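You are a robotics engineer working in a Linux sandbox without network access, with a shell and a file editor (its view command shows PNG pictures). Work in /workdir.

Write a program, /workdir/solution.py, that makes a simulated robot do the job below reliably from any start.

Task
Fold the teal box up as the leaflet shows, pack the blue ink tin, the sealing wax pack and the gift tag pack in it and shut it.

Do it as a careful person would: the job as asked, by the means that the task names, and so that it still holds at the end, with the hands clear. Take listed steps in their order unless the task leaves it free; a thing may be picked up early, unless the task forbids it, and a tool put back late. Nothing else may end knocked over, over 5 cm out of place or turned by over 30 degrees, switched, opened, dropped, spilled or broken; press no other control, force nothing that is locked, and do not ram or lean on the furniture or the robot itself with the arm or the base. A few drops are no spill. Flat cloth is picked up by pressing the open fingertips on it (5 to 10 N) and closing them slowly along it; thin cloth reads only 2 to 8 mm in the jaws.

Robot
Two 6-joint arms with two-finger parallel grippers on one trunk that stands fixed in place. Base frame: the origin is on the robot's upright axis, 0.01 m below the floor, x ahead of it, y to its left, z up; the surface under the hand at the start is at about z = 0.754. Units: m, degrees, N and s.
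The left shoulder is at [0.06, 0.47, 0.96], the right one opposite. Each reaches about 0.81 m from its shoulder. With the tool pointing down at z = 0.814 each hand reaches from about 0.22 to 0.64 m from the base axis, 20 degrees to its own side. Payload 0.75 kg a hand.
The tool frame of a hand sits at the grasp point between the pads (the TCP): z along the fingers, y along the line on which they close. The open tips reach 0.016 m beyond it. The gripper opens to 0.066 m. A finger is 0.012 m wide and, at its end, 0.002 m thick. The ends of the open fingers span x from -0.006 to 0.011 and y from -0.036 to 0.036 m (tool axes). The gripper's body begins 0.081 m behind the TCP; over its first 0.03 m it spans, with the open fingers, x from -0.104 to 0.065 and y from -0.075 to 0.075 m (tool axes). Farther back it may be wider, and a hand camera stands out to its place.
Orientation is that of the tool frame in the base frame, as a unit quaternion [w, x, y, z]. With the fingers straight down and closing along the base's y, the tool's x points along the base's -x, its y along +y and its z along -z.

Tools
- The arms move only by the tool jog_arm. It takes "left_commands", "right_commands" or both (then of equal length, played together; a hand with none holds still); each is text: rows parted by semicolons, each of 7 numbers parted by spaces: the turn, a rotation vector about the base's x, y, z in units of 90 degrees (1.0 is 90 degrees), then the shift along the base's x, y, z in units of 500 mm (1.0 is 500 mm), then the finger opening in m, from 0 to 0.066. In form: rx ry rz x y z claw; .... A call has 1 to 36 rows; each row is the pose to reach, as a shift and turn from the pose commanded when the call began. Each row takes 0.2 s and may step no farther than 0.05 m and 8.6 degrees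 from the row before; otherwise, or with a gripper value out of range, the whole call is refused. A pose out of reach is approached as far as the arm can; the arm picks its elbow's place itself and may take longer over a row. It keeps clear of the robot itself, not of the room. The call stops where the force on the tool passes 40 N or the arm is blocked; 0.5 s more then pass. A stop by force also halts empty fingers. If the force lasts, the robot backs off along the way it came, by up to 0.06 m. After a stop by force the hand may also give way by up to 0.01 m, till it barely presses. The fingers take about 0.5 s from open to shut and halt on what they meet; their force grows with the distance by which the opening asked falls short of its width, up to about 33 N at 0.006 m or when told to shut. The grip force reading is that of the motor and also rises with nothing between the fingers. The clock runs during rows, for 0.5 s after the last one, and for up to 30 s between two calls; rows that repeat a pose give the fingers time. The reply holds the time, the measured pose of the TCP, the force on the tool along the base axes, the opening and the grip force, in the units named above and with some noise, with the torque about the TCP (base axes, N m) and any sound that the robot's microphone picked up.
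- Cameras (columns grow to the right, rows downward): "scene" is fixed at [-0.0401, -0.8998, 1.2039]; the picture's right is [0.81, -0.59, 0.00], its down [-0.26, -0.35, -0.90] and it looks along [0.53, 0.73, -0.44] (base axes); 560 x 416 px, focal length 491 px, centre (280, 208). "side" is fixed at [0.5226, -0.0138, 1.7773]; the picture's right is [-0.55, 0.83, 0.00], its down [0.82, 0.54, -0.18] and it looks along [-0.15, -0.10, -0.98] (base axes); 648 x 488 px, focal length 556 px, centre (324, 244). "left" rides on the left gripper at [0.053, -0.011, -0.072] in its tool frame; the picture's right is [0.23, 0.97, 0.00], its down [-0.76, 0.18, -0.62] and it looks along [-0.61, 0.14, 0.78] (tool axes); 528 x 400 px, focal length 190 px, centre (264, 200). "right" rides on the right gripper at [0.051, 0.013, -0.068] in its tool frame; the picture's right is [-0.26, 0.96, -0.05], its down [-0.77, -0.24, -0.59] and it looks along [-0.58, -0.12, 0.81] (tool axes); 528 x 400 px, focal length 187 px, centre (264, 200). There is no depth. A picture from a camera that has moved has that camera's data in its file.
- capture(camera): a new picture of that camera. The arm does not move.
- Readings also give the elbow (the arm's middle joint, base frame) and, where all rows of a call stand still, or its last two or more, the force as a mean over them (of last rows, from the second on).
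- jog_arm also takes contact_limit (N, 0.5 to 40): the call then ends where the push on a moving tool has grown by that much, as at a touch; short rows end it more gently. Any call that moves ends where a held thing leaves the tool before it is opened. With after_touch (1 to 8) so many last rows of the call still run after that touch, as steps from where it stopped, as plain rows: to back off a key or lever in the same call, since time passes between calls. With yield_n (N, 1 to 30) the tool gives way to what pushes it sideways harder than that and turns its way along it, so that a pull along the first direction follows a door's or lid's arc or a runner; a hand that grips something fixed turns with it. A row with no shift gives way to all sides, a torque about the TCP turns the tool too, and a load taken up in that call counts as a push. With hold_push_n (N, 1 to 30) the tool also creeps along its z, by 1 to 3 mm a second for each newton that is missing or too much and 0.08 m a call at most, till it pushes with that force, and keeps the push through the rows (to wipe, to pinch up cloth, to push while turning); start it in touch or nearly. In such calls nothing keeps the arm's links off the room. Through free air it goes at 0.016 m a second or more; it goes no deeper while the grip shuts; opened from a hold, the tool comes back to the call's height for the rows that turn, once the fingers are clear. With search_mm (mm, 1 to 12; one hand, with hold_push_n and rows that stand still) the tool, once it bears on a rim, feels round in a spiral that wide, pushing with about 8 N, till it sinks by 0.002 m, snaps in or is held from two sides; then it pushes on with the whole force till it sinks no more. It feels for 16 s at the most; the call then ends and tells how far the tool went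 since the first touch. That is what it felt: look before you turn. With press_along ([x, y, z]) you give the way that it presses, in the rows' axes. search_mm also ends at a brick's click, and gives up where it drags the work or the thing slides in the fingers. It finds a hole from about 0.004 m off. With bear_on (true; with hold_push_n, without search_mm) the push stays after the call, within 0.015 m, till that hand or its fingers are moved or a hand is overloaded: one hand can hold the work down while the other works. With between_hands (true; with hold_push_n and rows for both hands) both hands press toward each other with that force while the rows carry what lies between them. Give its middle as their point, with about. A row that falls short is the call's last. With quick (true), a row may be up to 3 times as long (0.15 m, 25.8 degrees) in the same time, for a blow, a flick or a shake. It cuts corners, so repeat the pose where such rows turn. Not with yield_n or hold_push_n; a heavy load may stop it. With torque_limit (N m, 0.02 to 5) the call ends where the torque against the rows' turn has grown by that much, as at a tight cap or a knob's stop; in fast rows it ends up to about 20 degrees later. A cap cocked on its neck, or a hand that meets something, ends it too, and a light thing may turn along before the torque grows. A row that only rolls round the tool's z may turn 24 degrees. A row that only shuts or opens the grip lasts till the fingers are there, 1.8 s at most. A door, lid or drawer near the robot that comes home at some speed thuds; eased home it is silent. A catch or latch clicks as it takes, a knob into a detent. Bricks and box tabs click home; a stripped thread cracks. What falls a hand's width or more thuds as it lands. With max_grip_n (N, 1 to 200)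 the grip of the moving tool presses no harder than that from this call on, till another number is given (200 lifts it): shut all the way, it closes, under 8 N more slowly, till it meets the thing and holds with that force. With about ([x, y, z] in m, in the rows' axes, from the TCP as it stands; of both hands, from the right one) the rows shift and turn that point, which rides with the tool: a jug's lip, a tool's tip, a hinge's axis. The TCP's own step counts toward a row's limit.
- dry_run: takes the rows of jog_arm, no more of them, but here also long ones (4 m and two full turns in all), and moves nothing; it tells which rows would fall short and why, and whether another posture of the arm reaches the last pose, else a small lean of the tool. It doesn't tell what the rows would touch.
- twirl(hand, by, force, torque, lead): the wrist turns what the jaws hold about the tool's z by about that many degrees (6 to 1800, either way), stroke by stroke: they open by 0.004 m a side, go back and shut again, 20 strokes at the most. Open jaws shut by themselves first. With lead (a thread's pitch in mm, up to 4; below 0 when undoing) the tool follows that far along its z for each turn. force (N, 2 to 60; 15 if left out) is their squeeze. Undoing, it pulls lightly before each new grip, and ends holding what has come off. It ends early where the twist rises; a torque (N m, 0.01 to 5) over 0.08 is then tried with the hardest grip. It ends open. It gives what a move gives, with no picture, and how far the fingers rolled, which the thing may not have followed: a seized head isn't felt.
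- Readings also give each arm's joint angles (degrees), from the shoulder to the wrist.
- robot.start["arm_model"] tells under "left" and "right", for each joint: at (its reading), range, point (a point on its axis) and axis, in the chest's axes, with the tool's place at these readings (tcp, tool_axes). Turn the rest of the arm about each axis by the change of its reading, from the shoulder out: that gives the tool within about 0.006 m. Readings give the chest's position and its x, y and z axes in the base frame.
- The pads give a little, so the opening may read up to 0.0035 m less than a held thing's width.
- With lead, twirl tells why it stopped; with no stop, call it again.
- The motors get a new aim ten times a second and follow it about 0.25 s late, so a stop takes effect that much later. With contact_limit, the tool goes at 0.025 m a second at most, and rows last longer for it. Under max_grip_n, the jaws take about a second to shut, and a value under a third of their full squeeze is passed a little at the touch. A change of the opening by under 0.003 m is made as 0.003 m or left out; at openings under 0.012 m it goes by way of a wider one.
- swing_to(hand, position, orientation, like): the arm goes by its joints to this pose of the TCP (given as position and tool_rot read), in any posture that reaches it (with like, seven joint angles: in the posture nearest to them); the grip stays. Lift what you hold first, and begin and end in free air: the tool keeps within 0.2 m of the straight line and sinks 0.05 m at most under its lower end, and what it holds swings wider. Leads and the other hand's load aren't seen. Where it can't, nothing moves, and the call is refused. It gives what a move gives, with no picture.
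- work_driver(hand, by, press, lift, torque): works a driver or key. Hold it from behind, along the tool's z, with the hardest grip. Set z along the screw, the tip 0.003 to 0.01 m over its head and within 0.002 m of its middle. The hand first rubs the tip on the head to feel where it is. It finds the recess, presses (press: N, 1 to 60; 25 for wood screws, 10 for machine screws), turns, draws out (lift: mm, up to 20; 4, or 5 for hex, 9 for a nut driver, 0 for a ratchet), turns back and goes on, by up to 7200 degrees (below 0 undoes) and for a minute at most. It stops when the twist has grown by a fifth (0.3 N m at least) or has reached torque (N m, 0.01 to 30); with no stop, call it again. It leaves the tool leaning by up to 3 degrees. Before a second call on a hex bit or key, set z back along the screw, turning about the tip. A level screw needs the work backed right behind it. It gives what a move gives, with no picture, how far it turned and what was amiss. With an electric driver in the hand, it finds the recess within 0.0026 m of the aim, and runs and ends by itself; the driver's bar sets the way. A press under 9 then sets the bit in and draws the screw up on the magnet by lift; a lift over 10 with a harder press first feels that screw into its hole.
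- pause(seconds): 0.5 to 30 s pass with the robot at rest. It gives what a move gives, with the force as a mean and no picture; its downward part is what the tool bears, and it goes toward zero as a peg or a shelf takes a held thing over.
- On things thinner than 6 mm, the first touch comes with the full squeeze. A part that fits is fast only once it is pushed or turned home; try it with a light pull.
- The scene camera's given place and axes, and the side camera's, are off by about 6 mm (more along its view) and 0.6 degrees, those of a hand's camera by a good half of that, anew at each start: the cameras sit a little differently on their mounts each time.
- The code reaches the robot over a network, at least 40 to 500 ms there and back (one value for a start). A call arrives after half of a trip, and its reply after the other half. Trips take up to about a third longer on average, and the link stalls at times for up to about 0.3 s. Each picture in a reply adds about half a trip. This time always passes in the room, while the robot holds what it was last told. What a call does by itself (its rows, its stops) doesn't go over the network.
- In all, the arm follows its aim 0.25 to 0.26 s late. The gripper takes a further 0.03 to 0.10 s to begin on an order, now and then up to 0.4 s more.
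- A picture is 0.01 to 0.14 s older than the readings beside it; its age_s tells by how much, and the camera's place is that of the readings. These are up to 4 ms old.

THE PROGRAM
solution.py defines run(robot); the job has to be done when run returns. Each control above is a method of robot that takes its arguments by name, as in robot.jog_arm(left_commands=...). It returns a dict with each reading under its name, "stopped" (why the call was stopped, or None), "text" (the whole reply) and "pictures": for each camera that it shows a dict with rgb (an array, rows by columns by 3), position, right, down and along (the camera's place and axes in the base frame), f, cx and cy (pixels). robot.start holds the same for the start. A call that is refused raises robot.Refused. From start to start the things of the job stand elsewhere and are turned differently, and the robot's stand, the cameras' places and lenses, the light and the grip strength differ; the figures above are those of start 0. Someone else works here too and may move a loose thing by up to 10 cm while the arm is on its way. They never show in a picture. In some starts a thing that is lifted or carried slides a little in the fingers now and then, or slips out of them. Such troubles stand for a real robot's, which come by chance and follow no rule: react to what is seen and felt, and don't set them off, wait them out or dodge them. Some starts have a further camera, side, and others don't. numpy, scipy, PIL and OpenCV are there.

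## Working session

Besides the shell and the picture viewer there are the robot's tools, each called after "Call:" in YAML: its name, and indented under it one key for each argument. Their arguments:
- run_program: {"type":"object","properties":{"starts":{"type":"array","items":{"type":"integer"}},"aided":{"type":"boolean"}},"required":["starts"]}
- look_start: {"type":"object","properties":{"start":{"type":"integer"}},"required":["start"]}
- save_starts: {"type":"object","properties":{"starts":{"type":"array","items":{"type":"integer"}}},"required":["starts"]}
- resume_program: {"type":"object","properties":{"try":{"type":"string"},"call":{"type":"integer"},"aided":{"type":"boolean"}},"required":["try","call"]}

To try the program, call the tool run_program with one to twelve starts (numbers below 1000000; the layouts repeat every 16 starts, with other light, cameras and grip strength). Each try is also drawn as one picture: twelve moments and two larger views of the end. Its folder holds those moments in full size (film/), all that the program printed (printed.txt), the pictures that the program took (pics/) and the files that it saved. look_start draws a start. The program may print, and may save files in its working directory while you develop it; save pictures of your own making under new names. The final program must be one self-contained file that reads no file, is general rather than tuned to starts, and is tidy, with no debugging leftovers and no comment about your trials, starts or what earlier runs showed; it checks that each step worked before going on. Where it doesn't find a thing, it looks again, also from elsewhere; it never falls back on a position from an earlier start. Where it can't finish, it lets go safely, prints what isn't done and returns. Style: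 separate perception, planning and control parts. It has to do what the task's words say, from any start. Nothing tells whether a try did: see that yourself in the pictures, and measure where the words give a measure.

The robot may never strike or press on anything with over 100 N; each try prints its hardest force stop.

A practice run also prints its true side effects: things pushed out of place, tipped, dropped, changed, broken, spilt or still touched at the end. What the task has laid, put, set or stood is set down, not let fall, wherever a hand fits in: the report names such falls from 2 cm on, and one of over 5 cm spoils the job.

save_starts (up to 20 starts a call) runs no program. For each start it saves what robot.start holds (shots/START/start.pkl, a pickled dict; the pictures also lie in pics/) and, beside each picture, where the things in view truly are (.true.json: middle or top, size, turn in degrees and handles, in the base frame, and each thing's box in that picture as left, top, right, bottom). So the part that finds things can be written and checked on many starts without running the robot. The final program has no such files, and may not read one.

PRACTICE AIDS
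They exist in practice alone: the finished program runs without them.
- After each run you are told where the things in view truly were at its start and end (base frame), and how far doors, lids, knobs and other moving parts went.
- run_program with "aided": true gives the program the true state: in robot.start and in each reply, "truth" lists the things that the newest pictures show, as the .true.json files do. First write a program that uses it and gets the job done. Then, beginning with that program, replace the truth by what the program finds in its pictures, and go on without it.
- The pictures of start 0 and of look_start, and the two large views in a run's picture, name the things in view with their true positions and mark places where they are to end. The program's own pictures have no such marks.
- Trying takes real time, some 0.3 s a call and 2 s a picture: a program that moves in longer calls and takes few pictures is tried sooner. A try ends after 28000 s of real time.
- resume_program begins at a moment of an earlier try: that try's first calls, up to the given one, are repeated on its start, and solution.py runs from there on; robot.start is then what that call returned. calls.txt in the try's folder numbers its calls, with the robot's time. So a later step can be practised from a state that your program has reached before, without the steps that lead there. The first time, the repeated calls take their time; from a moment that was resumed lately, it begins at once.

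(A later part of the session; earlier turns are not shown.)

```bash
cd /workdir && ls && wc -l src/*.py && cat src/h_job.py
```

```text
__pycache__
ang.py
cap.py
corner.py
drift.py
ed.py
exp
final
fq.py
jq.py
last
leaf.py
lf2.py
lib.py
lk
locks.py
mk
mont.py
moved.py
near.py
old
ov.py
pics
pj.py
pj2.py
py
retrack.py
runs
seg
shots
show.py
solution.py
src
start0
strokes
sum
tk2.py
tk3.py
tk4.py
tmp
  172 src/a_geometry.py
  190 src/b_blank.py
   49 src/b_hand.py
  286 src/c_control.py
  426 src/d_perception.py
  189 src/e_plan.py
  378 src/f_strokes.py
   76 src/g_packing.py
  347 src/h_job.py
 2113 total


# ======================================================================================
# The job
# ======================================================================================

class Bench:
    """Ties perception, planning and control together: knows where things are, and gets about."""

    def __init__(self, robot):
        self.robot, self.hands = robot, Hands(robot)
        self.eyes = {arm: Eye(arm, robot.start["pictures"][arm.name]) for arm in self.hands.arms}
        self.box, self.room, self.packs = None, None, {}
        self.packed = []         # the packs in the box, in its frame
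        self.way_back = []       # the script that returns a held pack to where it lay
        self.doubted = False     # whether the last script was called off for another look

    def tops(self):
        """The height of whatever a travelling hand has to pass over."""
        tops = np.where(Grid.points(0)[..., 0] < TRUNK[0], TRUNK[1], 0)
        return np.max([tops, self.room.tops(), Grid.tops(self.box)], 0) if self.room else tops

    def travel(self, arm, mark=None):
        mark = mark or Mark(pose(DOWN, (0.3, 0.4 * arm.side, 1.0)))
        if gap(arm.goal.tip, mark.tip) > (1e-4, 0):
            self.hands.follow(arm, route(arm, mark, self.tops()), FAST)
            if gap(arm.tip, mark.tip)[0] > 0.005:
                self.hands.set_command(arm, arm.command)

    def play(self, *moves):
        for move in moves:
            if isinstance(move, Travel):
                self.travel(move.arm, *move.marks)
            else:
                self.hands.run(move)

    def perform(self, plan):
        """Play a script if a last look shows the box in its place; tell whether it ran through."""
        try:
            self.play(Travel(self.hands.other(plan.arm)), plan.script[0])
            self.doubted = not self.doubted and not self.glimpse(self.picture(plan.arm))
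            if not self.doubted:
                self.play(*plan.script[1:])
                return True
        except Stopped:
            self.let_go()
        return False

    def let_go(self):
        """Put back what is held, open both hands, draw them out of the work and park them."""
        with suppress(Stopped):
            if any(arm.load for arm in self.hands.arms):
                self.play(*self.way_back)
        arms = sorted(self.hands.arms, key=lambda arm: -arm.tip[2, 3])
        for arm in arms:
            with suppress(Stopped):
                here, arm.load = Mark(arm.tip, min(arm.opening + 0.012, OPEN)), None
                if arm.tip[2, 3] < 0.99:
                    back = within_reach(arm, here.raised(0.04).tip @ shift(-0.03 * EZ))
                    self.hands.follow(arm, [here, Mark(back, here.width)], WORK)
        for arm in arms:
            with suppress(Stopped):
                self.travel(arm)

    def contents(self):
        return [pack.moved(self.box.frame @ pack.frame) for pack in self.packed]

    def picture(self, arm):
        picture = self.robot.capture(camera=arm.name)["pictures"][arm.name]
        return self.eyes[arm].view(picture, self.contents())

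    def pictures(self, arm, marks):
        views = []
        for mark in marks:
            with suppress(Stopped):
                self.travel(self.hands.other(arm))
                self.travel(arm, mark)
            views.append(self.picture(arm))
        return views

    def close_ups(self, arms, frame, height, spread):
        tops = cv2.dilate(Grid.tops(self.box), disc(2))
        return self.pictures(*viewpoints(arms, self.room, tops, frame, height, spread))

    def overview(self):
        """Pictures of the whole working area from high above."""
        return [view for arm in self.hands.arms for view in self.pictures(arm, [
            Mark(within_reach(arm, pose(turn(EZ, 60 * arm.side) @ DOWN, (x, y * arm.side, 1.03))))
            for x, y in ((0.33, 0.08), (0.42, 0.2), (0.4, 0.36))])]

    def survey(self):
        """Find the blank, calibrate both arms on it, and map the table."""
        for arm in self.hands.arms:
            self.hands.settle(arm)
        for arm in sorted(self.hands.arms, key=lambda arm: -abs(arm.tip[1, 3])):
            self.travel(arm)
        flat = Box(shift(0.745 * EZ))
        rough = spot_box([View(picture) for picture in self.robot.start["pictures"].values()], flat)
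        for _ in range(3):
            if rough:
                tour = [(arm, list(survey_poses(arm, rough.frame))) for arm in self.hands.arms]
                tour.append((tour[0][0], tour[0][1][:1]))     # shows that the blank has lain still
                views = [view for leg in tour for view in self.pictures(*leg)]
                self.box, met = calibrate(list(self.eyes.values()), views, rough)
                if np.median(met) > 0.45 and min(met[0], met[-1]) > 0.3:
                    break
            rough = spot_box(self.overview(), flat)
        else:
            raise Unfinished("the flat box was not found")
        self.room = Room(views, self.box)
        for name in PACKS:
            self.note(name, spot_pack(views, name, self.room))

    def note(self, name, pack):
        self.packs[name] = pack
        self.room.note([each for each in self.packs.values()
                        if each and not in_box(self.box, each)])

    def find(self, name):
        """Look closely where the pack was last seen; if it isn't there, look around."""
        for _ in range(5):
            last, rough = self.packs[name], None
            if last:
                views = self.close_ups(self.hands.arms, last.frame, 0.2, 0.04)
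                rough = spot_pack(views, name, self.room)
            if rough and gap(rough.frame, last.frame)[0] < 0.03:
                pack, met = measure_pack(views, rough)
                if met > 0.5:
                    self.note(name, pack)
                    return pack
            self.note(name, rough or spot_pack(self.overview(), name, self.room))
        raise Unfinished(f"the {name} was not found")

    def look(self, arms, frame, guesses=({},), height=0.2):
        """See where the box is now, from over a place on it; guesses as for track."""
        local = inverse(self.box.frame) @ frame
        for attempt, needed in enumerate((0.56, 0.47, 0.36)):
            if attempt == 2:
                self.box = track(self.overview(), self.box, guesses, anywhere=True)[0]
            views = self.close_ups(arms, self.box.frame @ local, height + 0.04 * attempt, 0.08)
            seen, met = track(views, self.box, guesses)
            if met > needed:
                self.box = seen
                return
        raise Unfinished("the box can't be made out")

    def glimpse(self, view):
        """The box as one close picture shows it, or None if it isn't about where it was."""
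        seen, met = track([view], self.box, [{}])
        below = view.on_level(view.centre[None], self.room.z)
        moved = np.linalg.norm(apply(seen.frame @ inverse(self.box.frame), below) - below)
        return seen if met > 0.25 and moved < 0.012 and seen.on_back == self.box.on_back else None

    def look_at(self, arm, name, low, high):
        self.look([arm], self.box.crease(name), sweep(name, low, high))

    def look_at_lid(self, *states):
        """Each state holds angles of the back wall, lid and flap. The hand avoids the first."""
        guesses = [dict(zip(BACK, angles)) for angles in states]
        self.box = self.box.folded(guesses[0])
        self.look([self.hands.right], self.box.frame @ shift(-0.06 * EY), guesses, 0.35)

    def look_over(self, arm):
        if self.box.ajar < 120:
            self.look_at_lid(list(map(self.box.angles.get, BACK)))
        else:
            self.look([arm], self.box.frame @ shift(-0.2 * self.box.on_back * EY))

    def arrange(self, plans):
        """The best plan for a step; plans(box, hands) lists them. Slides the box where needed."""
        for _ in range(3):
            plan, move, room = choose(list(plans(self.box, self.hands)), self.room,
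                                      displacements(self.box, self.room))
            if np.allclose(move, np.eye(4)):
                break
            slide = choose(list(slides(self.box, self.hands, move)), self.room)[0]
            if self.perform(slide):
                self.box = self.box.moved(move @ self.box.frame)
            self.look_over(plan.arm)
        else:
            plan, _, room = choose(list(plans(self.box, self.hands)), self.room)
        if room < -0.015:
            raise Unfinished("the hands have no room for it")
        return plan


class Job(Bench):
    """The steps. Each is repeated until the cameras show that it has worked."""

    def steps(self):
        ears = [f"{side} {end} ear" for end in ("back", "front") for side in SIDES]
        return [("find the box", self.survey),
                ("fold the sides up", self.fold_sides),
                *[(f"fold the {ear} in", partial(self.fold_ear, ear)) for ear in ears],
                ("start the front wall", self.start_front),
                ("lock the front wall", self.lock_front),
                ("fold the back wall", partial(self.roll, on_back=True)),
                ("fold the lid's wings", self.fold_wings),
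                ("fold the lid's flap", partial(self.fold, "lid flap", 42, 98)),
                ("stand the box on its floor", partial(self.roll, on_back=False)),
                *[(f"pack the {name}", partial(self.pack, name)) for name in PACKS],
                ("shut the lid", self.shut)]

    def until(self, name, goal, tries):
        """Counts the attempts at a crease until it rests at that angle."""
        for attempt in range(tries):
            if self.box.angles[name] >= goal:
                return
            yield attempt
        if self.box.angles[name] < goal - 6:
            raise Unfinished(f"the {name} doesn't stay folded")

    def fold(self, name, goal, last):
        farther = 0
        for _ in self.until(name, goal, 16):
            before = self.box.angles[name]
            farther = min(farther + 3 * (before > 78), 9)
            plan = self.arrange(partial(folds, name=name, last=last + farther))
            if self.box.can_roll and not self.box.on_back:     # the lid has to lie on the table
                self.roll(on_back=True)
                continue
            self.perform(plan)
            self.box = self.box.folded({name: min(before + 28, goal + 5)})
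            self.look_at(plan.arm, name, before - 6, min(before + 48, goal + 18))

    def fold_sides(self):
        def ease(name):
            return choose(list(folds(self.box, self.hands, name, 150)), self.room)[2]
        for name in sorted((side + " side" for side in SIDES), key=ease, reverse=True):
            self.fold(name, 84, 150)

    def fold_wings(self):
        for side in SIDES:
            self.fold(side + " wing", 88, 161)

    def fold_ear(self, name):
        def look(arms, most):
            corner = self.box.frame @ shift(PANELS[name].crease[:3, 3] * (0.6, 0.8, 0))
            self.look(arms, corner @ pose(turn(EZ, 90)), sweep(name, -30, most))

        look(self.hands.arms, 30)
        for _ in self.until(name, 76, 6):
            plan = self.arrange(partial(ear_twists, name=name))
            self.perform(plan)
            look([plan.arm], 108)

    def start_front(self):
        for _ in self.until("front wall", 18, 6):
            self.perform(self.arrange(rocks))
            self.look_at(self.hands.left, "front wall", -3, 42)

    def lock_front(self):
        locked = {name: 90 for name in self.box.angles
                  if name.endswith(("side", "ear")) or name in FRONT}
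        sprung = [dict(zip(FRONT, (wall, *roll))) for wall in range(24, 70, 5)
                  for roll in ((50, 60), (33, 70), (45, 30), (40, 0), (20, 0), (0, 0))]
        stood = 0
        for _ in range(7):
            plan, self.hands.clicked = self.arrange(front_rolls), stood and self.hands.clicked
            self.perform(plan)
            self.look(self.hands.arms, self.box.crease("front wall") @ pose(turn(EZ, 60)),
                      sprung + [locked])
            if self.box.angles["front wall"] >= 80:
                self.box, stood = self.box.folded(locked), stood + 1
                if self.hands.clicked or stood == 3:
                    return
        raise Unfinished("the front wall's tabs don't click home")

    def roll(self, on_back):
        for _ in range(6):
            if self.box.on_back == on_back and self.box.angles["back wall"] > 30:
                return
            self.perform(self.arrange(partial(rolls, on_back=on_back)))
            self.box = self.box.lying(on_back)
            self.look_at_lid(*product(range(48, -1, -4), [0], [self.box.angles["lid flap"]]))
        raise Unfinished("the box can't be rolled over its back crease")

    def pack(self, name):
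        for _ in range(6):
            self.roll(on_back=False)
            pack = self.find(name)
            if in_place(self.box, pack):
                self.packed.append(pack.moved(inverse(self.box.frame) @ pack.frame))
                self.note(name, None)
                return
            plan = self.arrange(partial(packings, room=self.room, pack=pack, seen_with=self.box))
            try:
                self.pick(plan)
                self.place(plan)
            except Stopped as trouble:
                if isinstance(trouble, Slipped):
                    self.note(name, pack.moved(level_pose(*plan.arm.tip[:2, 3], self.room.z, 0)))
                self.let_go()
                self.look_over(self.hands.right)
        raise Unfinished(f"the {name} doesn't lie in its place")

    def pick(self, plan):
        arm, pack = plan.arm, plan.pack
        self.play(Travel(self.hands.other(arm)), Travel(arm, plan.grasp(pack)[0]))
        seen, met = measure_pack([self.picture(arm)], pack, size_known=True)
        if met < 0.25 or gap(seen.frame, pack.frame)[0] > 0.01:
            raise Stopped("the pack has been moved")
        over, around = plan.grasp(seen)
        self.play(Move(arm, over.toward(around, 0.5).opened(around.width), around))
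        arm.load = pack.moved(inverse(around.tip) @ seen.frame)
        self.way_back = setting_down(arm, over, around)
        self.play(Move(arm, around.opened(0), around.opened(0), speed=FAST, hold=0.5))
        if abs(arm.opening - pack.size[1]) > 0.008:
            arm.load = None
            raise Stopped("the fingers have missed the pack")
        self.play(Move(arm, over.toward(around, 0.4).opened(0)))

    def place(self, plan):
        """Over the box, see where it is and how the pack sits in the fingers; then set it down."""
        arm = plan.arm
        self.play(plan.script[0])
        view, held = self.picture(arm), arm.load.moved(arm.tip @ arm.load.frame)
        seen, met = measure_pack([view], held, size_known=True)
        box = self.glimpse(view.eye.prepare(view, [seen, *self.contents()]))
        self.doubted = not self.doubted and not box
        if self.doubted:
            raise Stopped("the box has been moved")
        self.box = box or self.box
        slid = (inverse(held.frame) @ seen.frame)[0, 3] * (met > 0.4)
        self.play(*plan.placing(self.box, slid, arm.opening))
        self.note(held.name, held.moved(self.box.frame @ PACKS[held.name].slot))

    def shut(self):
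        for attempt in range(5):
            self.perform(self.arrange(lid_presses if self.box.ajar < 12 else tucks))
            self.look_at_lid((47, 33, 48), (42, 0, 45), *product([88], range(76, 94, 3), [90]),
                             *product((44, 52), range(24, 65, 8), (20, 45, 65)))
            if self.box.ajar < 2 + attempt:
                return
        raise Unfinished("the lid doesn't stay shut")


def run(robot):
    job = Job(robot)
    steps = job.steps()
    try:
        while steps:
            steps[0][1]()
            del steps[0]
    except (Unfinished, Stopped, robot.Refused) as trouble:
        print(f"Stopped: {trouble}. Not done: {'; '.join(name for name, _ in steps)}.")
    job.let_go()
```

```bash
cd /workdir && cat src/a_geometry.py src/b_blank.py src/b_hand.py
```

```text
import re
from contextlib import suppress
from functools import partial
from itertools import product, starmap

import cv2
import numpy as np
from scipy.spatial.distance import cdist
from scipy.spatial.transform import Rotation

# ======================================================================================
# Geometry and kinematics
# ======================================================================================

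MM = 0.001
EX, EY, EZ = np.eye(3)


def vec(*values):
    return np.array(values, float)


def unit(v):
    return np.asarray(v, float) / np.linalg.norm(v)


def rot(rotvec):
    """Rotation matrix of a rotation vector (radians)."""
    return cv2.Rodrigues(np.asarray(rotvec, float))[0]


def rotvec(matrix):
    return Rotation.from_matrix(matrix).as_rotvec()


def turn(axis, degrees):
    """Rotation about a unit axis. Like most helpers here, it also takes stacks of values."""
    x, y, z = axis
    k = np.array([[0, -z, y], [z, 0, -x], [-y, x, 0]])
    angle = np.radians(degrees)[..., None, None]
    return np.eye(3) + np.sin(angle) * k + (1 - np.cos(angle)) * (k @ k)


def pose(rotation=None, position=None):
    """A 4 x 4 rigid transform."""
    t = np.zeros((np.shape(rotation)[:-2] or np.shape(position)[:-1]) + (4, 4)) + np.eye(4)
    if rotation is not None:
        t[..., :3, :3] = rotation
    if position is not None:
        t[..., :3, 3] = position
    return t


def shift(offset):
    return pose(None, offset)


def inverse(t):
    return np.linalg.inv(t)


def apply(t, points):
    """Points taken through a transform, or through each of a stack of them."""
    offset = t[..., :3, 3] if np.ndim(points) == 1 else t[..., None, :3, 3]
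    return points @ t[..., :3, :3].swapaxes(-1, -2) + offset


def between(a, b, s):
    """The pose at the fraction s of the way from a to b."""
    r = rot(s * rotvec(b[:3, :3] @ a[:3, :3].T)) @ a[:3, :3]
    return pose(r, a[:3, 3] + s * (b[:3, 3] - a[:3, 3]))


def gap(a, b):
    """Distance (m) and angle (degrees) between two poses."""
    return (np.linalg.norm(a[:3, 3] - b[:3, 3]),
            np.degrees(np.linalg.norm(rotvec(b[:3, :3] @ a[:3, :3].T))))


def level_pose(x, y, z, yaw):
    return pose(turn(EZ, yaw), np.stack(np.broadcast_arrays(x, y, z), -1))


def polar(radius, degrees):
    return radius * vec(np.cos(np.radians(degrees)), np.sin(np.radians(degrees)))


def bearing(v):
    return np.degrees(np.arctan2(v[1], v[0]))


def cut(a, b, step):
    """A line in pieces of at most that length, each as (middle, half of its vector)."""
    count = int(np.linalg.norm(b - a) / step) + 1
    return [(a + (b - a) * (k + 0.5) / count, (b - a) / (2 * count)) for k in range(count)]


class Solid:
    """Convex parts, given by the middles and half vectors of short pieces of their edges."""

    def __init__(self, points, halves, parts):
        self.points, self.halves, self.parts = points, halves, parts

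    @staticmethod
    def of(prisms, step):
        """Each prism is a pair of rings of corners."""
        pieces, parts = [], []
        for low, high in prisms:
            edges = [*zip(low, high), *zip(low, np.roll(low, 1, 0)),
                     *zip(high, np.roll(high, 1, 0))]
            new = [piece for a, b in edges for piece in cut(a, b, step)]
            new += [(corner, np.zeros(3)) for corner in (*low, *high)]
            parts.append(len(pieces) + np.arange(len(new)))
            pieces += new
        return Solid(*np.array(pieces).transpose(1, 0, 2), parts)

    def placed(self, t):
        return Solid(apply(t, self.points), self.halves @ t[:3, :3].T, self.parts)

    def blemishes(self, eye):
        return np.zeros((0, 4, 3))


def block(xs, ys, zs):
    """An upright prism between these limits."""
    ring = [(xs[0], ys[0]), (xs[1], ys[0]), (xs[1], ys[1]), (xs[0], ys[1])]
    return np.array([[(x, y, z) for x, y in ring] for z in zs], float)


class Kinematics:
    """One arm: waist, shoulder, elbow, forearm roll, wrist pitch, wrist roll (degrees)."""

    UPPER = vec(0.05955, 0, 0.3)
    FOREARM = 0.3
    HAND = 0.1997
    TOOL_AXES = np.array([[0, 0, 1.0], [0, 1, 0], [-1, 0, 0]])
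    JOINTS = [0, 1, 3, 4, 5, 6]

    def __init__(self, model):
        self.shoulder = np.array(model["point"][1]) + vec(0, 0, 0.96)
        self.low, self.high = np.array(model["range"])[self.JOINTS].T

    def chain(self, q):
        """Tool pose, and a point on and the direction of each joint's axis."""
        q = np.moveaxis(q, -1, 0)
        waist = turn(EZ, q[0])
        elbow = self.shoulder + waist @ turn(EY, q[1]) @ self.UPPER
        fore = waist @ turn(EY, q[1] + q[2] - 90) @ turn(EX, q[3])
        wrist = elbow + fore @ EX * self.FOREARM
        hand = fore @ turn(EY, q[4]) @ turn(EX, q[5])
        shoulder = np.zeros_like(elbow) + self.shoulder
        return (pose(hand @ self.TOOL_AXES, wrist + hand @ EX * self.HAND),
                np.stack([shoulder, shoulder, elbow, wrist, wrist, wrist], -2),
                np.stack([waist @ EZ, waist @ EY, waist @ EY, fore @ EX, fore @ EY, hand @ EX], -2))

    def forward(self, q):
        return self.chain(q)[0]

    def inverse(self, tool):
        """Joint angles with the elbow up and the wrist bent down."""
        hand = tool[..., :3, :3] @ self.TOOL_AXES.T
        x, y, z = np.moveaxis(tool[..., :3, 3] - hand @ EX * self.HAND - self.shoulder, -1, 0)
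        upper, lean = np.linalg.norm(self.UPPER), np.arctan2(self.UPPER[0], self.UPPER[2])
        far = np.clip(np.sqrt(x * x + y * y + z * z), 0.05, upper + self.FOREARM - 1e-4)
        bend = np.arccos((far ** 2 - upper ** 2 - self.FOREARM ** 2) / (2 * upper * self.FOREARM))
        rise = np.arctan2(self.FOREARM * np.sin(bend), upper + self.FOREARM * np.cos(bend))
        q = np.degrees([np.arctan2(y, x), np.arctan2(np.hypot(x, y), z) - rise - lean, bend + lean])
        m = turn(EY, 90 - q[1] - q[2]) @ turn(EZ, -q[0]) @ hand
        twist, pitch, roll = np.degrees([np.arctan2(m[..., 1, 0], -m[..., 2, 0]),
                                         np.arccos(np.clip(m[..., 0, 0], -1, 1)),
                                         np.arctan2(m[..., 0, 1], m[..., 0, 2])])
        return np.stack([*q, twist, pitch, (twist + roll + 180) % 360 - 180 - twist], -1)

# ======================================================================================
# The box blank (millimetres). The box frame stands on the table under the floor's middle;
# its y points to the front wall, its x to the far side wall.
# ======================================================================================

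CARD = 3.0


class Panel:
    """A rigid piece of the blank: its flat outline and the crease that it hangs on."""

    def __init__(self, parent, crease, heading, depth, outline):
        self.parent, self.depth = parent, depth
        self.outline = np.array(outline, float)
        # x runs from the crease into the flat panel, y along the crease
        self.crease = pose(turn(EZ, heading), vec(*crease, CARD / 2) * MM)
        self.to_crease = inverse(self.crease)

    def folded(self, angle):
        return self.crease @ pose(turn(EY, -angle)) @ self.to_crease


def both_halves(half):
    return half + [(-x, y) for x, y in half[::-1]]


def make_panels():
    panels = {
        "floor": Panel(None, (0, 0), 0, 0, both_halves([(94, -81.6), (94, 81.6)])),
        "front wall": Panel("floor", (0, 81.6), 90, 52.9, both_halves([(94, 81.6), (94, 134.5)])),
        "wall top": Panel("front wall", (0, 134.5), 90, 6.8,
                          both_halves([(91, 134.5), (91, 141.3)])),
        "inner wall": Panel("wall top", (0, 141.3), 90, 50.5,
                            both_halves([(90.8, 141.3), (87.5, 191.8)])),
        "back wall": Panel("floor", (0, -81.6), -90, 53.6,
                           both_halves([(93.5, -135.2), (93.5, -81.6)])),
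        "lid": Panel("back wall", (0, -135.2), -90, 153,
                     both_halves([(89.3, -288.2), (89.3, -135.2)])),
        "lid flap": Panel("lid", (0, -288.2), -90, 43.8, both_halves([(73, -332), (83, -288.2)])),
    }
    ear = np.array([(96.8, 78.3), (145, 78.3), (144, 120), (135, 137.9), (96.8, 137.9)])
    wall = np.array([(94, -78.3), (146.5, -78.3), (146.5, 78.3), (94, 78.3)])
    wing = np.array([(89.3, -280), (133.5, -263), (133.5, -190), (129, -179), (120, -164),
                     (107, -149), (94, -140.5), (89.3, -139)])
    for side, s in (("far", 1), ("near", -1)):
        heading = 90 - 90 * s
        panels[side + " side"] = Panel("floor", (94 * s, 0), heading, 52.5, (wall * (s, 1))[::s])
        panels[side + " wing"] = Panel("lid", (89.3 * s, -222), heading, 44.2, (wing * (s, 1))[::s])
        for end, e in (("front", 1), ("back", -1)):
            panels[f"{side} {end} ear"] = Panel(side + " side", (121 * s, 78.3 * e), 90 * e, 59.6,
                                                (ear * (s, e))[::s * e])
    return panels


PANELS = make_panels()
NAMES = list(PANELS)
FRONT, BACK = ("front wall", "wall top", "inner wall"), ("back wall", "lid", "lid flap")
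TAB = np.array([(35, 191.8), (68, 191.8), (65, 194.8), (38, 194.8)])
SLOT = np.array([(33.7, 72.6), (69.2, 72.6), (69.2, 77), (33.7, 77)])


class Sheet:
    """The flat blank as points along its edges, and as a map of the panels (1 px = 1 mm)."""

    ORIGIN = vec(160, 340)

    def __init__(self):
        pieces = [(k, panel.outline) for k, panel in enumerate(PANELS.values())]
        pieces += [(NAMES.index(name), (outline * (s, 1))[::s])
                   for name, outline in (("inner wall", TAB), ("floor", SLOT)) for s in (1, -1)]
        self.map = np.full((550, 320), 255, np.uint8)
        for k, outline in pieces:
            cv2.fillConvexPoly(self.map, np.int32(np.round(outline + self.ORIGIN)), k)
        rows = [(piece, k, *middle, *half) for piece, (k, outline) in enumerate(pieces)
                for a, b in zip(outline, np.roll(outline, -1, 0)) for middle, half in cut(a, b, 7)]
        rows = np.array(rows * 2)
        count = len(rows) // 2
        self.parts = [np.flatnonzero(rows[:, 0] == piece) for piece in range(len(pieces))]
        self.panel = rows[:, 1].astype(int)
        self.points = np.c_[rows[:, 2:4], np.repeat([0, CARD], count)] * MM
        self.halves = np.c_[rows[:, 4:6], np.zeros(2 * count)] * MM
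        outward = np.cross(self.halves, EZ)
        self.outward = outward / np.linalg.norm(outward, axis=1, keepdims=True)
        self.lower_cut = np.flatnonzero(self.at(self.points + 2 * MM * self.outward)[:count] == 255)
        self.upper_cut = self.lower_cut + count

    def at(self, points):
        """Which panel lies at these flat coordinates (m)."""
        cell = np.clip(np.round(points[..., :2] / MM + self.ORIGIN), 0, (319, 549)).astype(int)
        return self.map[cell[..., 1], cell[..., 0]]


SHEET = Sheet()


class Box(Solid):
    """Where the blank is, and how far each crease is folded (degrees).

    Once the back wall is folded, the box can rest on its floor or on its back and lid.
    """

    def __init__(self, frame, angles=None, on_back=False):
        self.frame, self.on_back = frame, on_back
        self.angles = {**dict.fromkeys(NAMES[1:], 0.0), **(angles or {})}
        self.tilt = self.angles["back wall"] * on_back
        # takes a panel's flat coordinates to the base frame
        self.place = {"floor": frame @ PANELS["back wall"].folded(-self.tilt)}
        for name, angle in self.angles.items():
            self.place[name] = self.place[PANELS[name].parent] @ PANELS[name].folded(angle)
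        self.places = np.array(list(self.place.values()))
        super().__init__(self.turned(SHEET.points) + self.places[SHEET.panel, :3, 3],
                         self.turned(SHEET.halves), SHEET.parts)

    @property
    def ajar(self):
        return 180 - self.angles["back wall"] - self.angles["lid"]

    @property
    def can_roll(self):
        return self.angles["back wall"] > 15 and self.angles["lid"] < 20

    def turned(self, vectors):
        return np.einsum("nij,nj->ni", self.places[SHEET.panel, :3, :3], vectors)

    def folded(self, angles):
        return Box(self.frame, {**self.angles, **angles}, self.on_back)

    def moved(self, frame):
        return Box(frame, self.angles, self.on_back)

    def lying(self, on_back):
        return Box(self.frame, self.angles, on_back)

    def crease(self, name):
        """The frame of a panel's crease, fixed to the panel's parent."""
        return self.place[PANELS[name].parent] @ PANELS[name].crease

    def hides(self, points, eye):
        """Whether card lies between each of these points and the eye."""
        local = (np.vstack([points, eye]) - self.places[:, None, :3, 3]) @ self.places[:, :3, :3]
        start, ray = local[:, :-1], local[:, -1:] - local[:, :-1]
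        way = (CARD / 2 * MM - start[..., 2]) / (ray[..., 2] + 1e-9)
        met = SHEET.at(start + way[..., None] * ray) == np.arange(len(NAMES))[:, None]
        return (met & (way > 0.003) & (way < 1)).any(0)

    def blemishes(self, eye):
        """The cut edges and slots in sight from there, as quadrangles: they are not teal."""
        low, high = self.points[SHEET.lower_cut], self.points[SHEET.upper_cut]
        half = self.halves[SHEET.lower_cut]
        facing = (self.turned(SHEET.outward)[SHEET.lower_cut] * (eye - low)).sum(1) > 0
        quads = np.stack([low - half, low + half, high + half, high - half], 1)[facing]
        if self.angles["front wall"] < 80:
            slots = [apply(self.frame, np.c_[SLOT * (s, 1), [CARD] * 4] * MM) for s in (1, -1)]
            quads = np.vstack([quads, slots])
        return quads[~self.hides(quads.mean(1), eye)]


class Kind:
    """A thing to pack: its usual size, the hue of its edges, and where in the box it goes.

    Within its bay (ranges of x and y) it is clear of the later packs' slots and of the lid.
    With a heel it is set down one long edge first, which brings the wrist nearer to the shoulder.
    """

    def __init__(self, size, tint, slot, bay, heel=0):
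        self.size, self.tint, self.heel = vec(*size) * MM, vec(*tint), heel
        self.slot = level_pose(slot[0] * MM, slot[1] * MM, CARD * MM, slot[2])
        self.bay = np.transpose([*bay, (-10, 32)]) * MM


PACKS = {"blue ink tin": Kind((70, 48, 18), (0, -1.6, 1.6), (-35, 17, 90), ((-80, 1), (-33, 67))),
         "sealing wax pack": Kind((98, 30, 18), (1, -1, 0), (10, -52, 0), ((-80, 80), (-84, -26)),
                                  heel=20),
         "gift tag pack": Kind((80, 45, 18), (0, 1, -1), (35, 17, 90), ((-80, 80), (-84, 67)))}


class Pack(Solid):
    """One of the things to pack. Its frame lies in its bottom, with x along its length."""

    def __init__(self, name, frame, size):
        self.name, self.frame, self.size = name, frame, size
        super().__init__(apply(frame, BRICK.points * size), (BRICK.halves * size) @ frame[:3, :3].T,
                         BRICK.parts)

    def moved(self, frame):
        return Pack(self.name, frame, self.size)


BRICK = Solid.of([block((-0.5, 0.5), (-0.5, 0.5), (0, 1))], 0.08)


# ======================================================================================
# The shape of a hand, in the tool frame
# ======================================================================================

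OPEN = 0.066
TIP = shift(vec(3.6, 0, 16) * MM)     # the middle between the fingertips
FINGER_END = np.array([[(-1.3, 0.1, 16), (8.7, 0.2, 16), (8.4, 2, 16), (-1.3, 2, 16)],
                       [(-15.4, 4, -24), (19.5, 3.3, -24), (16.6, 19.3, -24), (-15, 19, -24)]]) * MM
FINGER_MIDDLE = np.array([FINGER_END[1], block((-28, 28), (4, 24), (-40, -40))[0] * MM])
FINGER_ROOT = block((-28, 28), (4, 24), (-72, -40)) * MM
HAND_BODY = Solid.of([block(*limits) * MM for limits in (
    ((-18, 18), (-73, 73), (-98, -72)),        # rail
    ((18, 62), (-24, 24), (-100, -68)),        # camera
    ((-110, -38), (-25, 25), (-140, -95)),     # bracket
    ((-38, 38), (-38, 38), (-235, -95)))], 0.02)
SHELF = Solid.of([block((-0.1, 0.165), (-0.7, 0.7), (0.765, 0.822))], 0.02)     # of the trunk


class Fingers:
    """Both fingers, or parts of them, at any opening."""

    def __init__(self, prisms, step):
        self.shut = Solid.of([prism * (1, side, 1) for side in (1, -1) for prism in prisms], step)

    def at(self, width):
        shift = np.sign(self.shut.points) * EY * width / 2
        return Solid(self.shut.points + shift, self.shut.halves, self.shut.parts)


FINGERS = Fingers([FINGER_END, FINGER_MIDDLE, FINGER_ROOT], 0.015)
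FINGER_ENDS = Fingers([FINGER_END], 0.002)


class HandPoints:
    """Points on the edges of a whole hand, or only on its corners."""

    def __init__(self, corners_only):
        solids = HAND_BODY, FINGERS.shut
        keep = ~np.vstack([solid.halves for solid in solids]).any(1) | (not corners_only)
        self.shut = np.vstack([solid.points for solid in solids])[keep] - TIP[:3, 3]
        self.spread = np.vstack([0 * HAND_BODY.points, np.sign(FINGERS.shut.points) * EY / 2])[keep]

    def at(self, mark):
        return apply(mark.tip, self.shut + np.asarray(mark.width)[..., None, None] * self.spread)


HAND_CORNERS, HAND_EDGES = HandPoints(True), HandPoints(False)
```

```bash
cd /workdir && cat src/d_perception.py
```

```text
# ======================================================================================
# Perception
# ======================================================================================

def camera_pose(picture):
    axes = np.array([picture["right"], picture["down"], picture["along"]]).T
    return pose(Rotation.from_matrix(axes).as_matrix(), picture["position"])


def sample(image, pixels):
    """Values at an (n, m, 2) array of pixel positions; NaN outside the picture."""
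    return cv2.remap(image, pixels.astype(np.float32), None, cv2.INTER_LINEAR,
                     borderValue=(np.nan,) * 3)


class View:
    """A picture and the place that it was taken from."""

    NEAR = 0.015

    def __init__(self, picture):
        self.rgb = cv2.GaussianBlur(picture["rgb"].astype(np.float32), (0, 0), 0.7) + 4
        self.hue = self.rgb / self.rgb.sum(2, keepdims=True)
        self.teal = 1 - 3 * self.hue[..., 0]
        self.focal, self.centre = picture["f"], vec(picture["cx"], picture["cy"]) - 0.5
        self.pose = camera_pose(picture)
        self.hidden = np.zeros(self.teal.shape, bool)
        self.field = None      # 1 on the thing sought, -1 or less beside it, NaN where hidden

    def hide(self, solid):
        self.hidden |= cv2.dilate(self.paint(solid), np.ones((11, 11), np.uint8)) > 0

    def seek(self, image, beside, on):
        """Look for a thing by its value in this image, and by that of its background."""
        field = np.clip(2 * (image - beside) / (on - beside) - 1, -2, 1)
        self.field = np.where(self.hidden, np.nan, field).astype(np.float32)

    def project(self, points):
        local = (points - self.pose[:3, 3]) @ self.pose[:3, :3]
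        return self.centre + self.focal * local[..., :2] / np.maximum(local[..., 2:], 1e-3)

    def ahead(self, points):
        return (points - self.pose[:3, 3]) @ self.pose[:3, 2] > self.NEAR

    def on_level(self, pixels, z):
        """Where the rays through these pixels meet that height."""
        rays = np.c_[(pixels - self.centre) / self.focal, np.ones(len(pixels))]
        rays = rays @ self.pose[:3, :3].T
        return self.pose[:3, 3] + rays * (z - self.pose[2, 3]) / np.minimum(rays[:, 2:], -1e-3)

    def paint(self, solid, scale=1):
        """The pixels where the solid would show its colour."""
        def corners(points):
            return np.int32(((self.project(points) + 0.5) * scale - 0.5) * 8)
        mask = np.zeros(np.multiply(self.teal.shape, scale), np.uint8)
        pixels, ahead = corners(solid.points), self.ahead(solid.points)
        for part in solid.parts:
            if ahead[part].sum() > 2:
                cv2.fillConvexPoly(mask, cv2.convexHull(pixels[part[ahead[part]]]), 1, shift=3)
        quads = solid.blemishes(self.pose[:3, 3])
        for quad in corners(quads[self.ahead(quads).all(1)]):
            cv2.fillConvexPoly(mask, quad, 0, shift=3)
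        return mask

    def overlap(self, solid):
        return np.nansum(self.field[self.paint(solid) > 0])

    def outline(self, solid):
        """The solid's points that lie on an edge in the picture, and the outward normals there."""
        pixels = self.project(solid.points)
        along = self.project(solid.points + solid.halves) - pixels
        normals = along[:, ::-1] * (1, -1) / (np.linalg.norm(along, axis=1, keepdims=True) + 1e-9)
        probes = (np.array([pixels - 0.7 * normals, pixels + 0.7 * normals]) + 0.5) * 3 - 0.5
        inner, outer = cv2.remap(self.paint(solid, 3), probes.astype(np.float32), None,
                                 cv2.INTER_NEAREST, borderMode=cv2.BORDER_REPLICATE).astype(int)
        seen = np.isfinite(sample(self.field, pixels[None])[0]) & self.ahead(solid.points)
        index = np.flatnonzero((inner != outer) & seen)
        return index, pixels[index], (normals * (inner - outer)[:, None])[index]

    def match(self, solid, reach):
        """Search along the normals: point numbers, edge pixels, normals, and which were found."""
        index, pixels, normals = self.outline(solid)
        if not len(index):
            return index, pixels, normals, np.zeros(0, bool)
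        steps = np.arange(-reach - 2, reach + 2.1, 0.5)
        values = sample(self.field, pixels[:, None] + normals[:, None] * steps[:, None])
        drop, steps = np.nan_to_num(values[:, :-4] - values[:, 4:], nan=-1), steps[2:-2]
        before, here, after = drop[:, :-2], drop[:, 1:-1], drop[:, 2:]
        peaks = np.where((here >= before) & (here > after) & (np.minimum(before, after) > 0),
                         np.minimum(here, 1), 0)
        best = np.arange(len(index)), np.argmax(peaks / (1 + (steps[1:-1] / reach) ** 2), 1)
        a, b, c = before[best], here[best], after[best]
        offsets = steps[1:-1][best[1]] + 0.25 * (a - c) / np.minimum(a - 2 * b + c, -1e-6)
        return index, pixels + normals * offsets[:, None], normals, peaks[best] > 0.4


def fit_edges(views, model, spread, reaches):
    """The parameters that lay a model's edges on those in the pictures.

    model(x) returns the solid, and may set the views' poses. spread is how far each parameter is
    likely to be from zero. Also returns, for each view, the share of the edges that were met.
    """
    x = np.zeros(len(spread))
    for reach in reaches:
        solid = model(x)
        matches = [view.match(solid, reach) for view in views]
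        found = np.concatenate([match[3] for match in matches])
        miss = edge_misses(views, solid, matches)
        slopes = np.array([edge_misses(views, model(x + 0.01 * step), matches) - miss
                           for step in np.diag(spread)]) / 0.01
        change = np.zeros(len(x))
        for _ in range(10):
            weighted = slopes * 0.1 * found / ((reach / 5) ** 2 + (miss + change @ slopes) ** 2)
            change = -np.linalg.solve(weighted @ slopes.T + np.eye(len(x)),
                                      weighted @ miss + x / spread)
        x = x + change * spread
    met = found & (np.abs(edge_misses(views, model(x), matches)) < 1.5)
    ends = np.cumsum([len(match[0]) for match in matches])[:-1]
    return x, np.array([part.sum() / (len(part) + 5) for part in np.split(met, ends)])


def edge_misses(views, solid, matches):
    return np.concatenate([((view.project(solid.points[index]) - pixels) * normals).sum(1)
                           for view, (index, pixels, normals, _) in zip(views, matches)])


def climb(score, steps, halvings):
    """The parameters with the best score near zero, by ever finer steps in each."""
    x, best = np.zeros(len(steps)), score(np.zeros(len(steps)))
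    for k in range(halvings + 1):
        moves = np.vstack([np.diag(steps), -np.diag(steps)]) / 2 ** k
        for _ in range(12):
            last = best
            for move in moves:
                value = score(x + move)
                if value > best:
                    x, best = x + move, value
            if best == last:
                break
    return x


class Grid:
    """The table as a picture from above: rows along x, columns along y."""

    STEP, CORNER, SHAPE = 0.004, vec(0.05, -0.8), (200, 375)

    @classmethod
    def points(cls, z):
        xy = np.indices(cls.SHAPE).transpose(1, 2, 0) * cls.STEP + cls.CORNER
        return np.dstack([xy, np.full(cls.SHAPE, z)])

    @classmethod
    def of(cls, view, image, z):
        points = cls.points(z)
        image = np.where(view.hidden, np.nan, image).astype(np.float32)
        return sample(image, np.where(view.ahead(points)[..., None], view.project(points), -9))

    @classmethod
    def cells(cls, points):
        cell = np.round((points[..., :2] - cls.CORNER) / cls.STEP).astype(int)
        return tuple(np.moveaxis(np.clip(cell, 0, np.subtract(cls.SHAPE, 1)), -1, 0))

    @classmethod
    def tops(cls, solid):
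        """The z of the highest part of the solid over each cell; 0 beside it."""
        tops = np.zeros(cls.SHAPE, np.float32)
        cells, z = np.int32(cls.cells(solid.points)).T[:, ::-1], solid.points[:, 2]
        terraces = [(top, part[z[part] > top - 0.03]) for part in solid.parts
                    for top in np.arange(z[part].max(), z[part].min() - MM, -0.03)]
        for top, part in sorted(terraces, key=lambda terrace: terrace[0]):
            cv2.fillConvexPoly(tops, cv2.convexHull(cells[part]), top)
        return tops

    @classmethod
    def distances(cls, mask):
        """How far each cell is from the marked ones; negative among them."""
        outside, inside = (cv2.distanceTransform(np.uint8(m), cv2.DIST_L2, 5).clip(0.5, 999)
                           for m in (~mask, mask))
        return (outside - inside) * cls.STEP


def disc(radius):
    return cv2.getStructuringElement(cv2.MORPH_ELLIPSE, (2 * radius + 1,) * 2)


def quantile(maps, share):
    """For each cell, over those maps that show it."""
    ordered = np.sort(maps, 0)
    rank = np.ceil((np.isfinite(ordered).sum(0) - 1).clip(0) * share - 0.49).astype(int)
    return np.take_along_axis(ordered, rank[None], 0)[0]


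def spot(evidence, thing, yaws, band):
    """The thing, moved to where the evidence best fills a band (cells) inside its outline."""
    points, best, found = Grid.points(thing.frame[2, 3]), 0.55, None
    evidence = np.clip(np.nan_to_num(evidence), -1, 1).astype(np.float32)
    size = int(np.linalg.norm(thing.points - thing.frame[:3, 3], axis=1).max() / Grid.STEP) + 5
    for yaw in yaws:
        inside = np.float32(Grid.tops(thing.moved(level_pose(*points[size, size], yaw))) > 0)
        inside = inside[:2 * size + 1, :2 * size + 1]
        on = inside - cv2.erode(inside, np.ones((3, 3)), iterations=band)
        off = cv2.dilate(inside, disc(4)) - on
        fit = cv2.filter2D(evidence, -1, on / on.sum() - off / off.sum(),
                           borderType=cv2.BORDER_REPLICATE)
        if fit.max() > best:
            best = fit.max()
            found = thing.moved(level_pose(*points.reshape(-1, 3)[fit.argmax()], yaw))
    return found


def spot_box(views, box):
    maps = [np.clip((Grid.of(view, view.teal, box.frame[2, 3]) - 0.15) / 0.08, -1, 1)
            for view in views]
    return spot(np.nansum(maps, 0), box, range(-75, 76, 3), 99)


class Eye:
    """The camera on one hand."""

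    SPREAD = np.r_[[2] * 6, [0.005] * 3, [0.006] * 2, [0.006] * 3]

    def __init__(self, arm, picture):
        self.arm = arm
        self.given = inverse(arm.tool) @ camera_pose(picture)
        self.offset, self.twist = np.zeros(3), np.zeros(3)     # by which the given mount is off
        self.table, self.card = 0.0, 0.3                      # their tealness in this camera

    def mount(self):
        return TIP @ pose(rot(self.twist)) @ shift(self.offset - TIP[:3, 3]) @ self.given

    def view(self, picture, hidden=()):
        view = View(picture)
        view.eye, view.opening = self, self.arm.opening
        view.q = self.arm.kin.inverse(view.pose @ inverse(self.given))
        return self.prepare(view, hidden)

    def prepare(self, view, hidden=()):
        """Make the view show the box: mask the robot's own parts, and these hidden solids."""
        view.pose, view.hidden = self.mount(), np.zeros_like(view.hidden)
        view.hide(FINGERS.at(view.opening))
        self.locate(view)
        for solid in (SHELF, *hidden):
            view.hide(solid)
        view.seek(view.teal, self.table, self.card)
        return view

    def locate(self, view):
        view.pose = self.arm.true_tool(view.q) @ self.mount()

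    def find_fingers(self, views):
        """Correct the mount by where the open fingers stand in the pictures."""
        view, fingers = views[0], FINGER_ENDS.at(views[0].opening)
        light = np.percentile([v.rgb.mean(2) for v in views], 70, axis=0)
        view.pose = self.given
        on = view.paint(fingers) > 0
        ends = fingers.points[fingers.points[:, 2] > -0.008]
        near = view.paint(Solid(ends, None, [np.arange(len(ends))]))
        view.hidden = cv2.dilate(near, np.ones((31, 31), np.uint8)) == 0
        view.seek(light, np.percentile(light[~on & ~view.hidden], 40), np.median(light[on]))

        def model(x):
            return fingers.placed(shift(-x))
        self.offset = fit_edges([view], model, vec(5, 5, 5) * MM, (10, 6, 4, 2, 2))[0]

    def learn_colours(self, views, box):
        kernel, card, table = np.ones((9, 9), np.uint8), [], []
        for view in views:
            mask = view.paint(box)
            rim = cv2.dilate(mask, kernel, iterations=2) > cv2.dilate(mask, kernel)
            card += [view.teal[(cv2.erode(mask, kernel) > 0) & ~view.hidden]]
            table += [view.teal[rim & ~view.hidden]]
        self.card, self.table = np.median(np.concatenate(card)), np.median(np.concatenate(table))


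def calibrate(eyes, views, rough):
    """Fit both arms' errors and the flat blank's place to pictures of it from many postures."""
    def model(x):
        for eye, errors in zip(eyes, x[4:].reshape(len(eyes), -1)):
            eye.arm.calibration, eye.twist = errors[:11], errors[11:]
        for view in views:
            view.eye.locate(view)
        return rough.moved(rough.frame @ level_pose(*x[:4]))

    for eye in eyes:
        eye.find_fingers([view for view in views if view.eye is eye])
    for view in views:
        view.eye.prepare(view)
    rough = slide_to_fit(views[::3], rough)
    for eye in eyes:
        eye.learn_colours([view for view in views if view.eye is eye], rough)
    for view in views:
        view.eye.prepare(view)
    spread = np.r_[0.03, 0.03, 0.01, 5, np.tile(Eye.SPREAD, len(eyes))]
    x, met = fit_edges(views, model, spread, (30, 22, 15, 10, 6, 3, 2, 2))
    box = model(x)
    for eye in eyes:
        eye.learn_colours([view for view in views if view.eye is eye], box)
    return box, met


def slide_to_fit(views, box):
    def moved(x):
        return box.moved(box.frame @ level_pose(x[0], x[1], 0, x[2]))
    return moved(climb(lambda x: overlap(views, moved(x)), (0.016, 0.016, 6), 3))


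def overlap(views, solid):
    return sum(view.overlap(solid) for view in views)


def sweep(name, low, high):
    return [{name: angle} for angle in np.arange(low, high + 1, 3)]


def track(views, box, guesses, anywhere=False):
    """The box as these pictures show it, and the share of its edges that were met.

    Each guess gives angles for the creases that may have changed much.
    """
    def refold(box):
        return max(map(box.folded, guesses), key=partial(overlap, views))

    def refine(box):
        def model(x):
            angles = {name: box.angles[name] + change for name, change in zip(names, x[3:])}
            return Box(box.frame @ level_pose(x[0], x[1], 0, x[2]), {**box.angles, **angles},
                       box.on_back)
        x, met = fit_edges(views, model, np.r_[0.01, 0.01, 3, unsure], (8, 5, 3, 2))
        return model(x), met.mean()

    loose = [PANELS[name].parent for name in guesses[0]] + ["back wall"] * int(box.can_roll)
    names = [name for name in box.angles
             if name in guesses[0] or name in loose or PANELS[name].parent in guesses[0]]
    unsure = [7 if name in guesses[0] else 3 for name in names]
    firsts = [box, slide_to_fit(views, box), anywhere and spot_box(views, box),
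              box.can_roll and box.lying(not box.on_back)]
    return max((refine(refold(slide_to_fit(views, refold(first)))) for first in firsts if first),
               key=lambda fit: fit[1])


def seek_pack(view, name):
    """A pack is known by its coloured edges."""
    tint = np.where(view.hidden, 1, view.hue @ PACKS[name].tint)
    view.seek(cv2.morphologyEx(tint, cv2.MORPH_TOPHAT, disc(10)), 0.02, 0.12)


def spot_pack(views, name, room):
    """A pack's rough place on the table, or None."""
    points, maps = Grid.points(room.z + 0.019), []
    for view in views:
        seek_pack(view, name)
        ray = view.pose[:3, 3] - points
        steep = np.hypot(ray[..., 0], ray[..., 1]) < 0.9 * ray[..., 2]
        maps.append(np.where(steep, Grid.of(view, view.field, room.z + 0.019), np.nan))
    evidence = np.where(room.to_edge > -0.03, np.nan_to_num(quantile(maps, 0.7), nan=-1), -1)
    return spot(evidence, Pack(name, shift((room.z + 0.003) * EZ), PACKS[name].size),
                range(0, 180, 5), 2)


def measure_pack(views, rough, size_known=False):
    """A spotted pack's exact place and size, and the share of its edges that were met."""
    def model(x):
        return Pack(rough.name, rough.frame @ level_pose(*x[:4]), rough.size + x[4:])
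    for view in views:
        seek_pack(view, rough.name)
    unsure = 0.01 * MM if size_known else MM
    spread = np.r_[0.01, 0.01, 2 * unsure, 8, vec(5, 4, 1) * unsure]
    x, met = fit_edges(views, model, spread, (12, 8, 5, 3, 2))
    return model(x), met.max()


class Room:
    """Maps of the table: where it ends, and what stands on it."""

    SLOPE = polar(1, 35)      # the one tall thing near the work is the leaflet, which leans back
    TRAY, PACK = 0.014, 0.023

    def __init__(self, views, box):
        self.z = box.frame[2, 3]
        self.free = self.bare_table(views, box)
        hull = cv2.convexHull(cv2.findNonZero(np.uint8(self.free)))
        self.to_edge = -Grid.distances(cv2.fillConvexPoly(np.uint8(self.free), hull, 1) > 0)
        self.first_seen = {}
        self.note([])

    def bare_table(self, views, box):
        """The cells round the blank that have the table's colour in most views."""
        to_blank = Grid.distances(Grid.tops(box) > 0)
        rim, maps = (to_blank > 0.008) & (to_blank < 0.025), []
        for eye in {view.eye for view in views}:
            seen = np.array([[Grid.of(view, image, self.z)
                              for image in (view.hue @ vec(-1, 1, 0), np.log(view.rgb[..., 1]))]
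                             for view in views if view.eye is eye])
            maps += list(seen - np.nanmedian(seen[..., rim], (0, 2))[:, None, None])
        green, light = quantile(maps, 0.7)
        free = (green > -0.02) & (green < 0.04) & (light > -0.6) | (to_blank < 0.008)
        free = cv2.morphologyEx(cv2.medianBlur(np.uint8(free), 5), cv2.MORPH_OPEN, disc(3))
        patches = cv2.connectedComponents(free)[1]
        return patches == patches[Grid.cells(box.frame[:3, 3])]

    def note(self, packs):
        """What the packs first lie on is their tray; all other things count as tall."""
        def distances(group):
            return Grid.distances(sum(map(Grid.tops, group), np.zeros(Grid.SHAPE)) > 0)
        self.first_seen = {**{pack.name: pack for pack in packs}, **self.first_seen}
        self.to_packs = distances(packs)
        by_packs = distances(self.first_seen.values()) < 0.09
        self.to_tray = Grid.distances(~self.free & by_packs & (self.to_edge > 0))
        self.to_tall = Grid.distances(~self.free & ~by_packs & (np.cumsum(self.free, 0) > 15))

    def clearance(self, points, low_things=True):
        """How far these points are from the things on the table."""
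        cells, height = Grid.cells(points), points[..., 2] - self.z
        clear = self.SLOPE[0] * self.to_tall[cells] + self.SLOPE[1] * height
        if low_things:
            for beside, top in ((self.to_tray, self.TRAY), (self.to_packs, self.PACK)):
                clear = np.minimum(clear, np.maximum(beside[cells], 2 * (height - top)))
        return clear

    def tops(self):
        tall = -self.to_tall * self.SLOPE[0] / self.SLOPE[1]
        low = self.PACK * (np.minimum(self.to_tray, self.to_packs) < 0)
        return self.z + np.maximum(tall.clip(0, 0.3), low)
```

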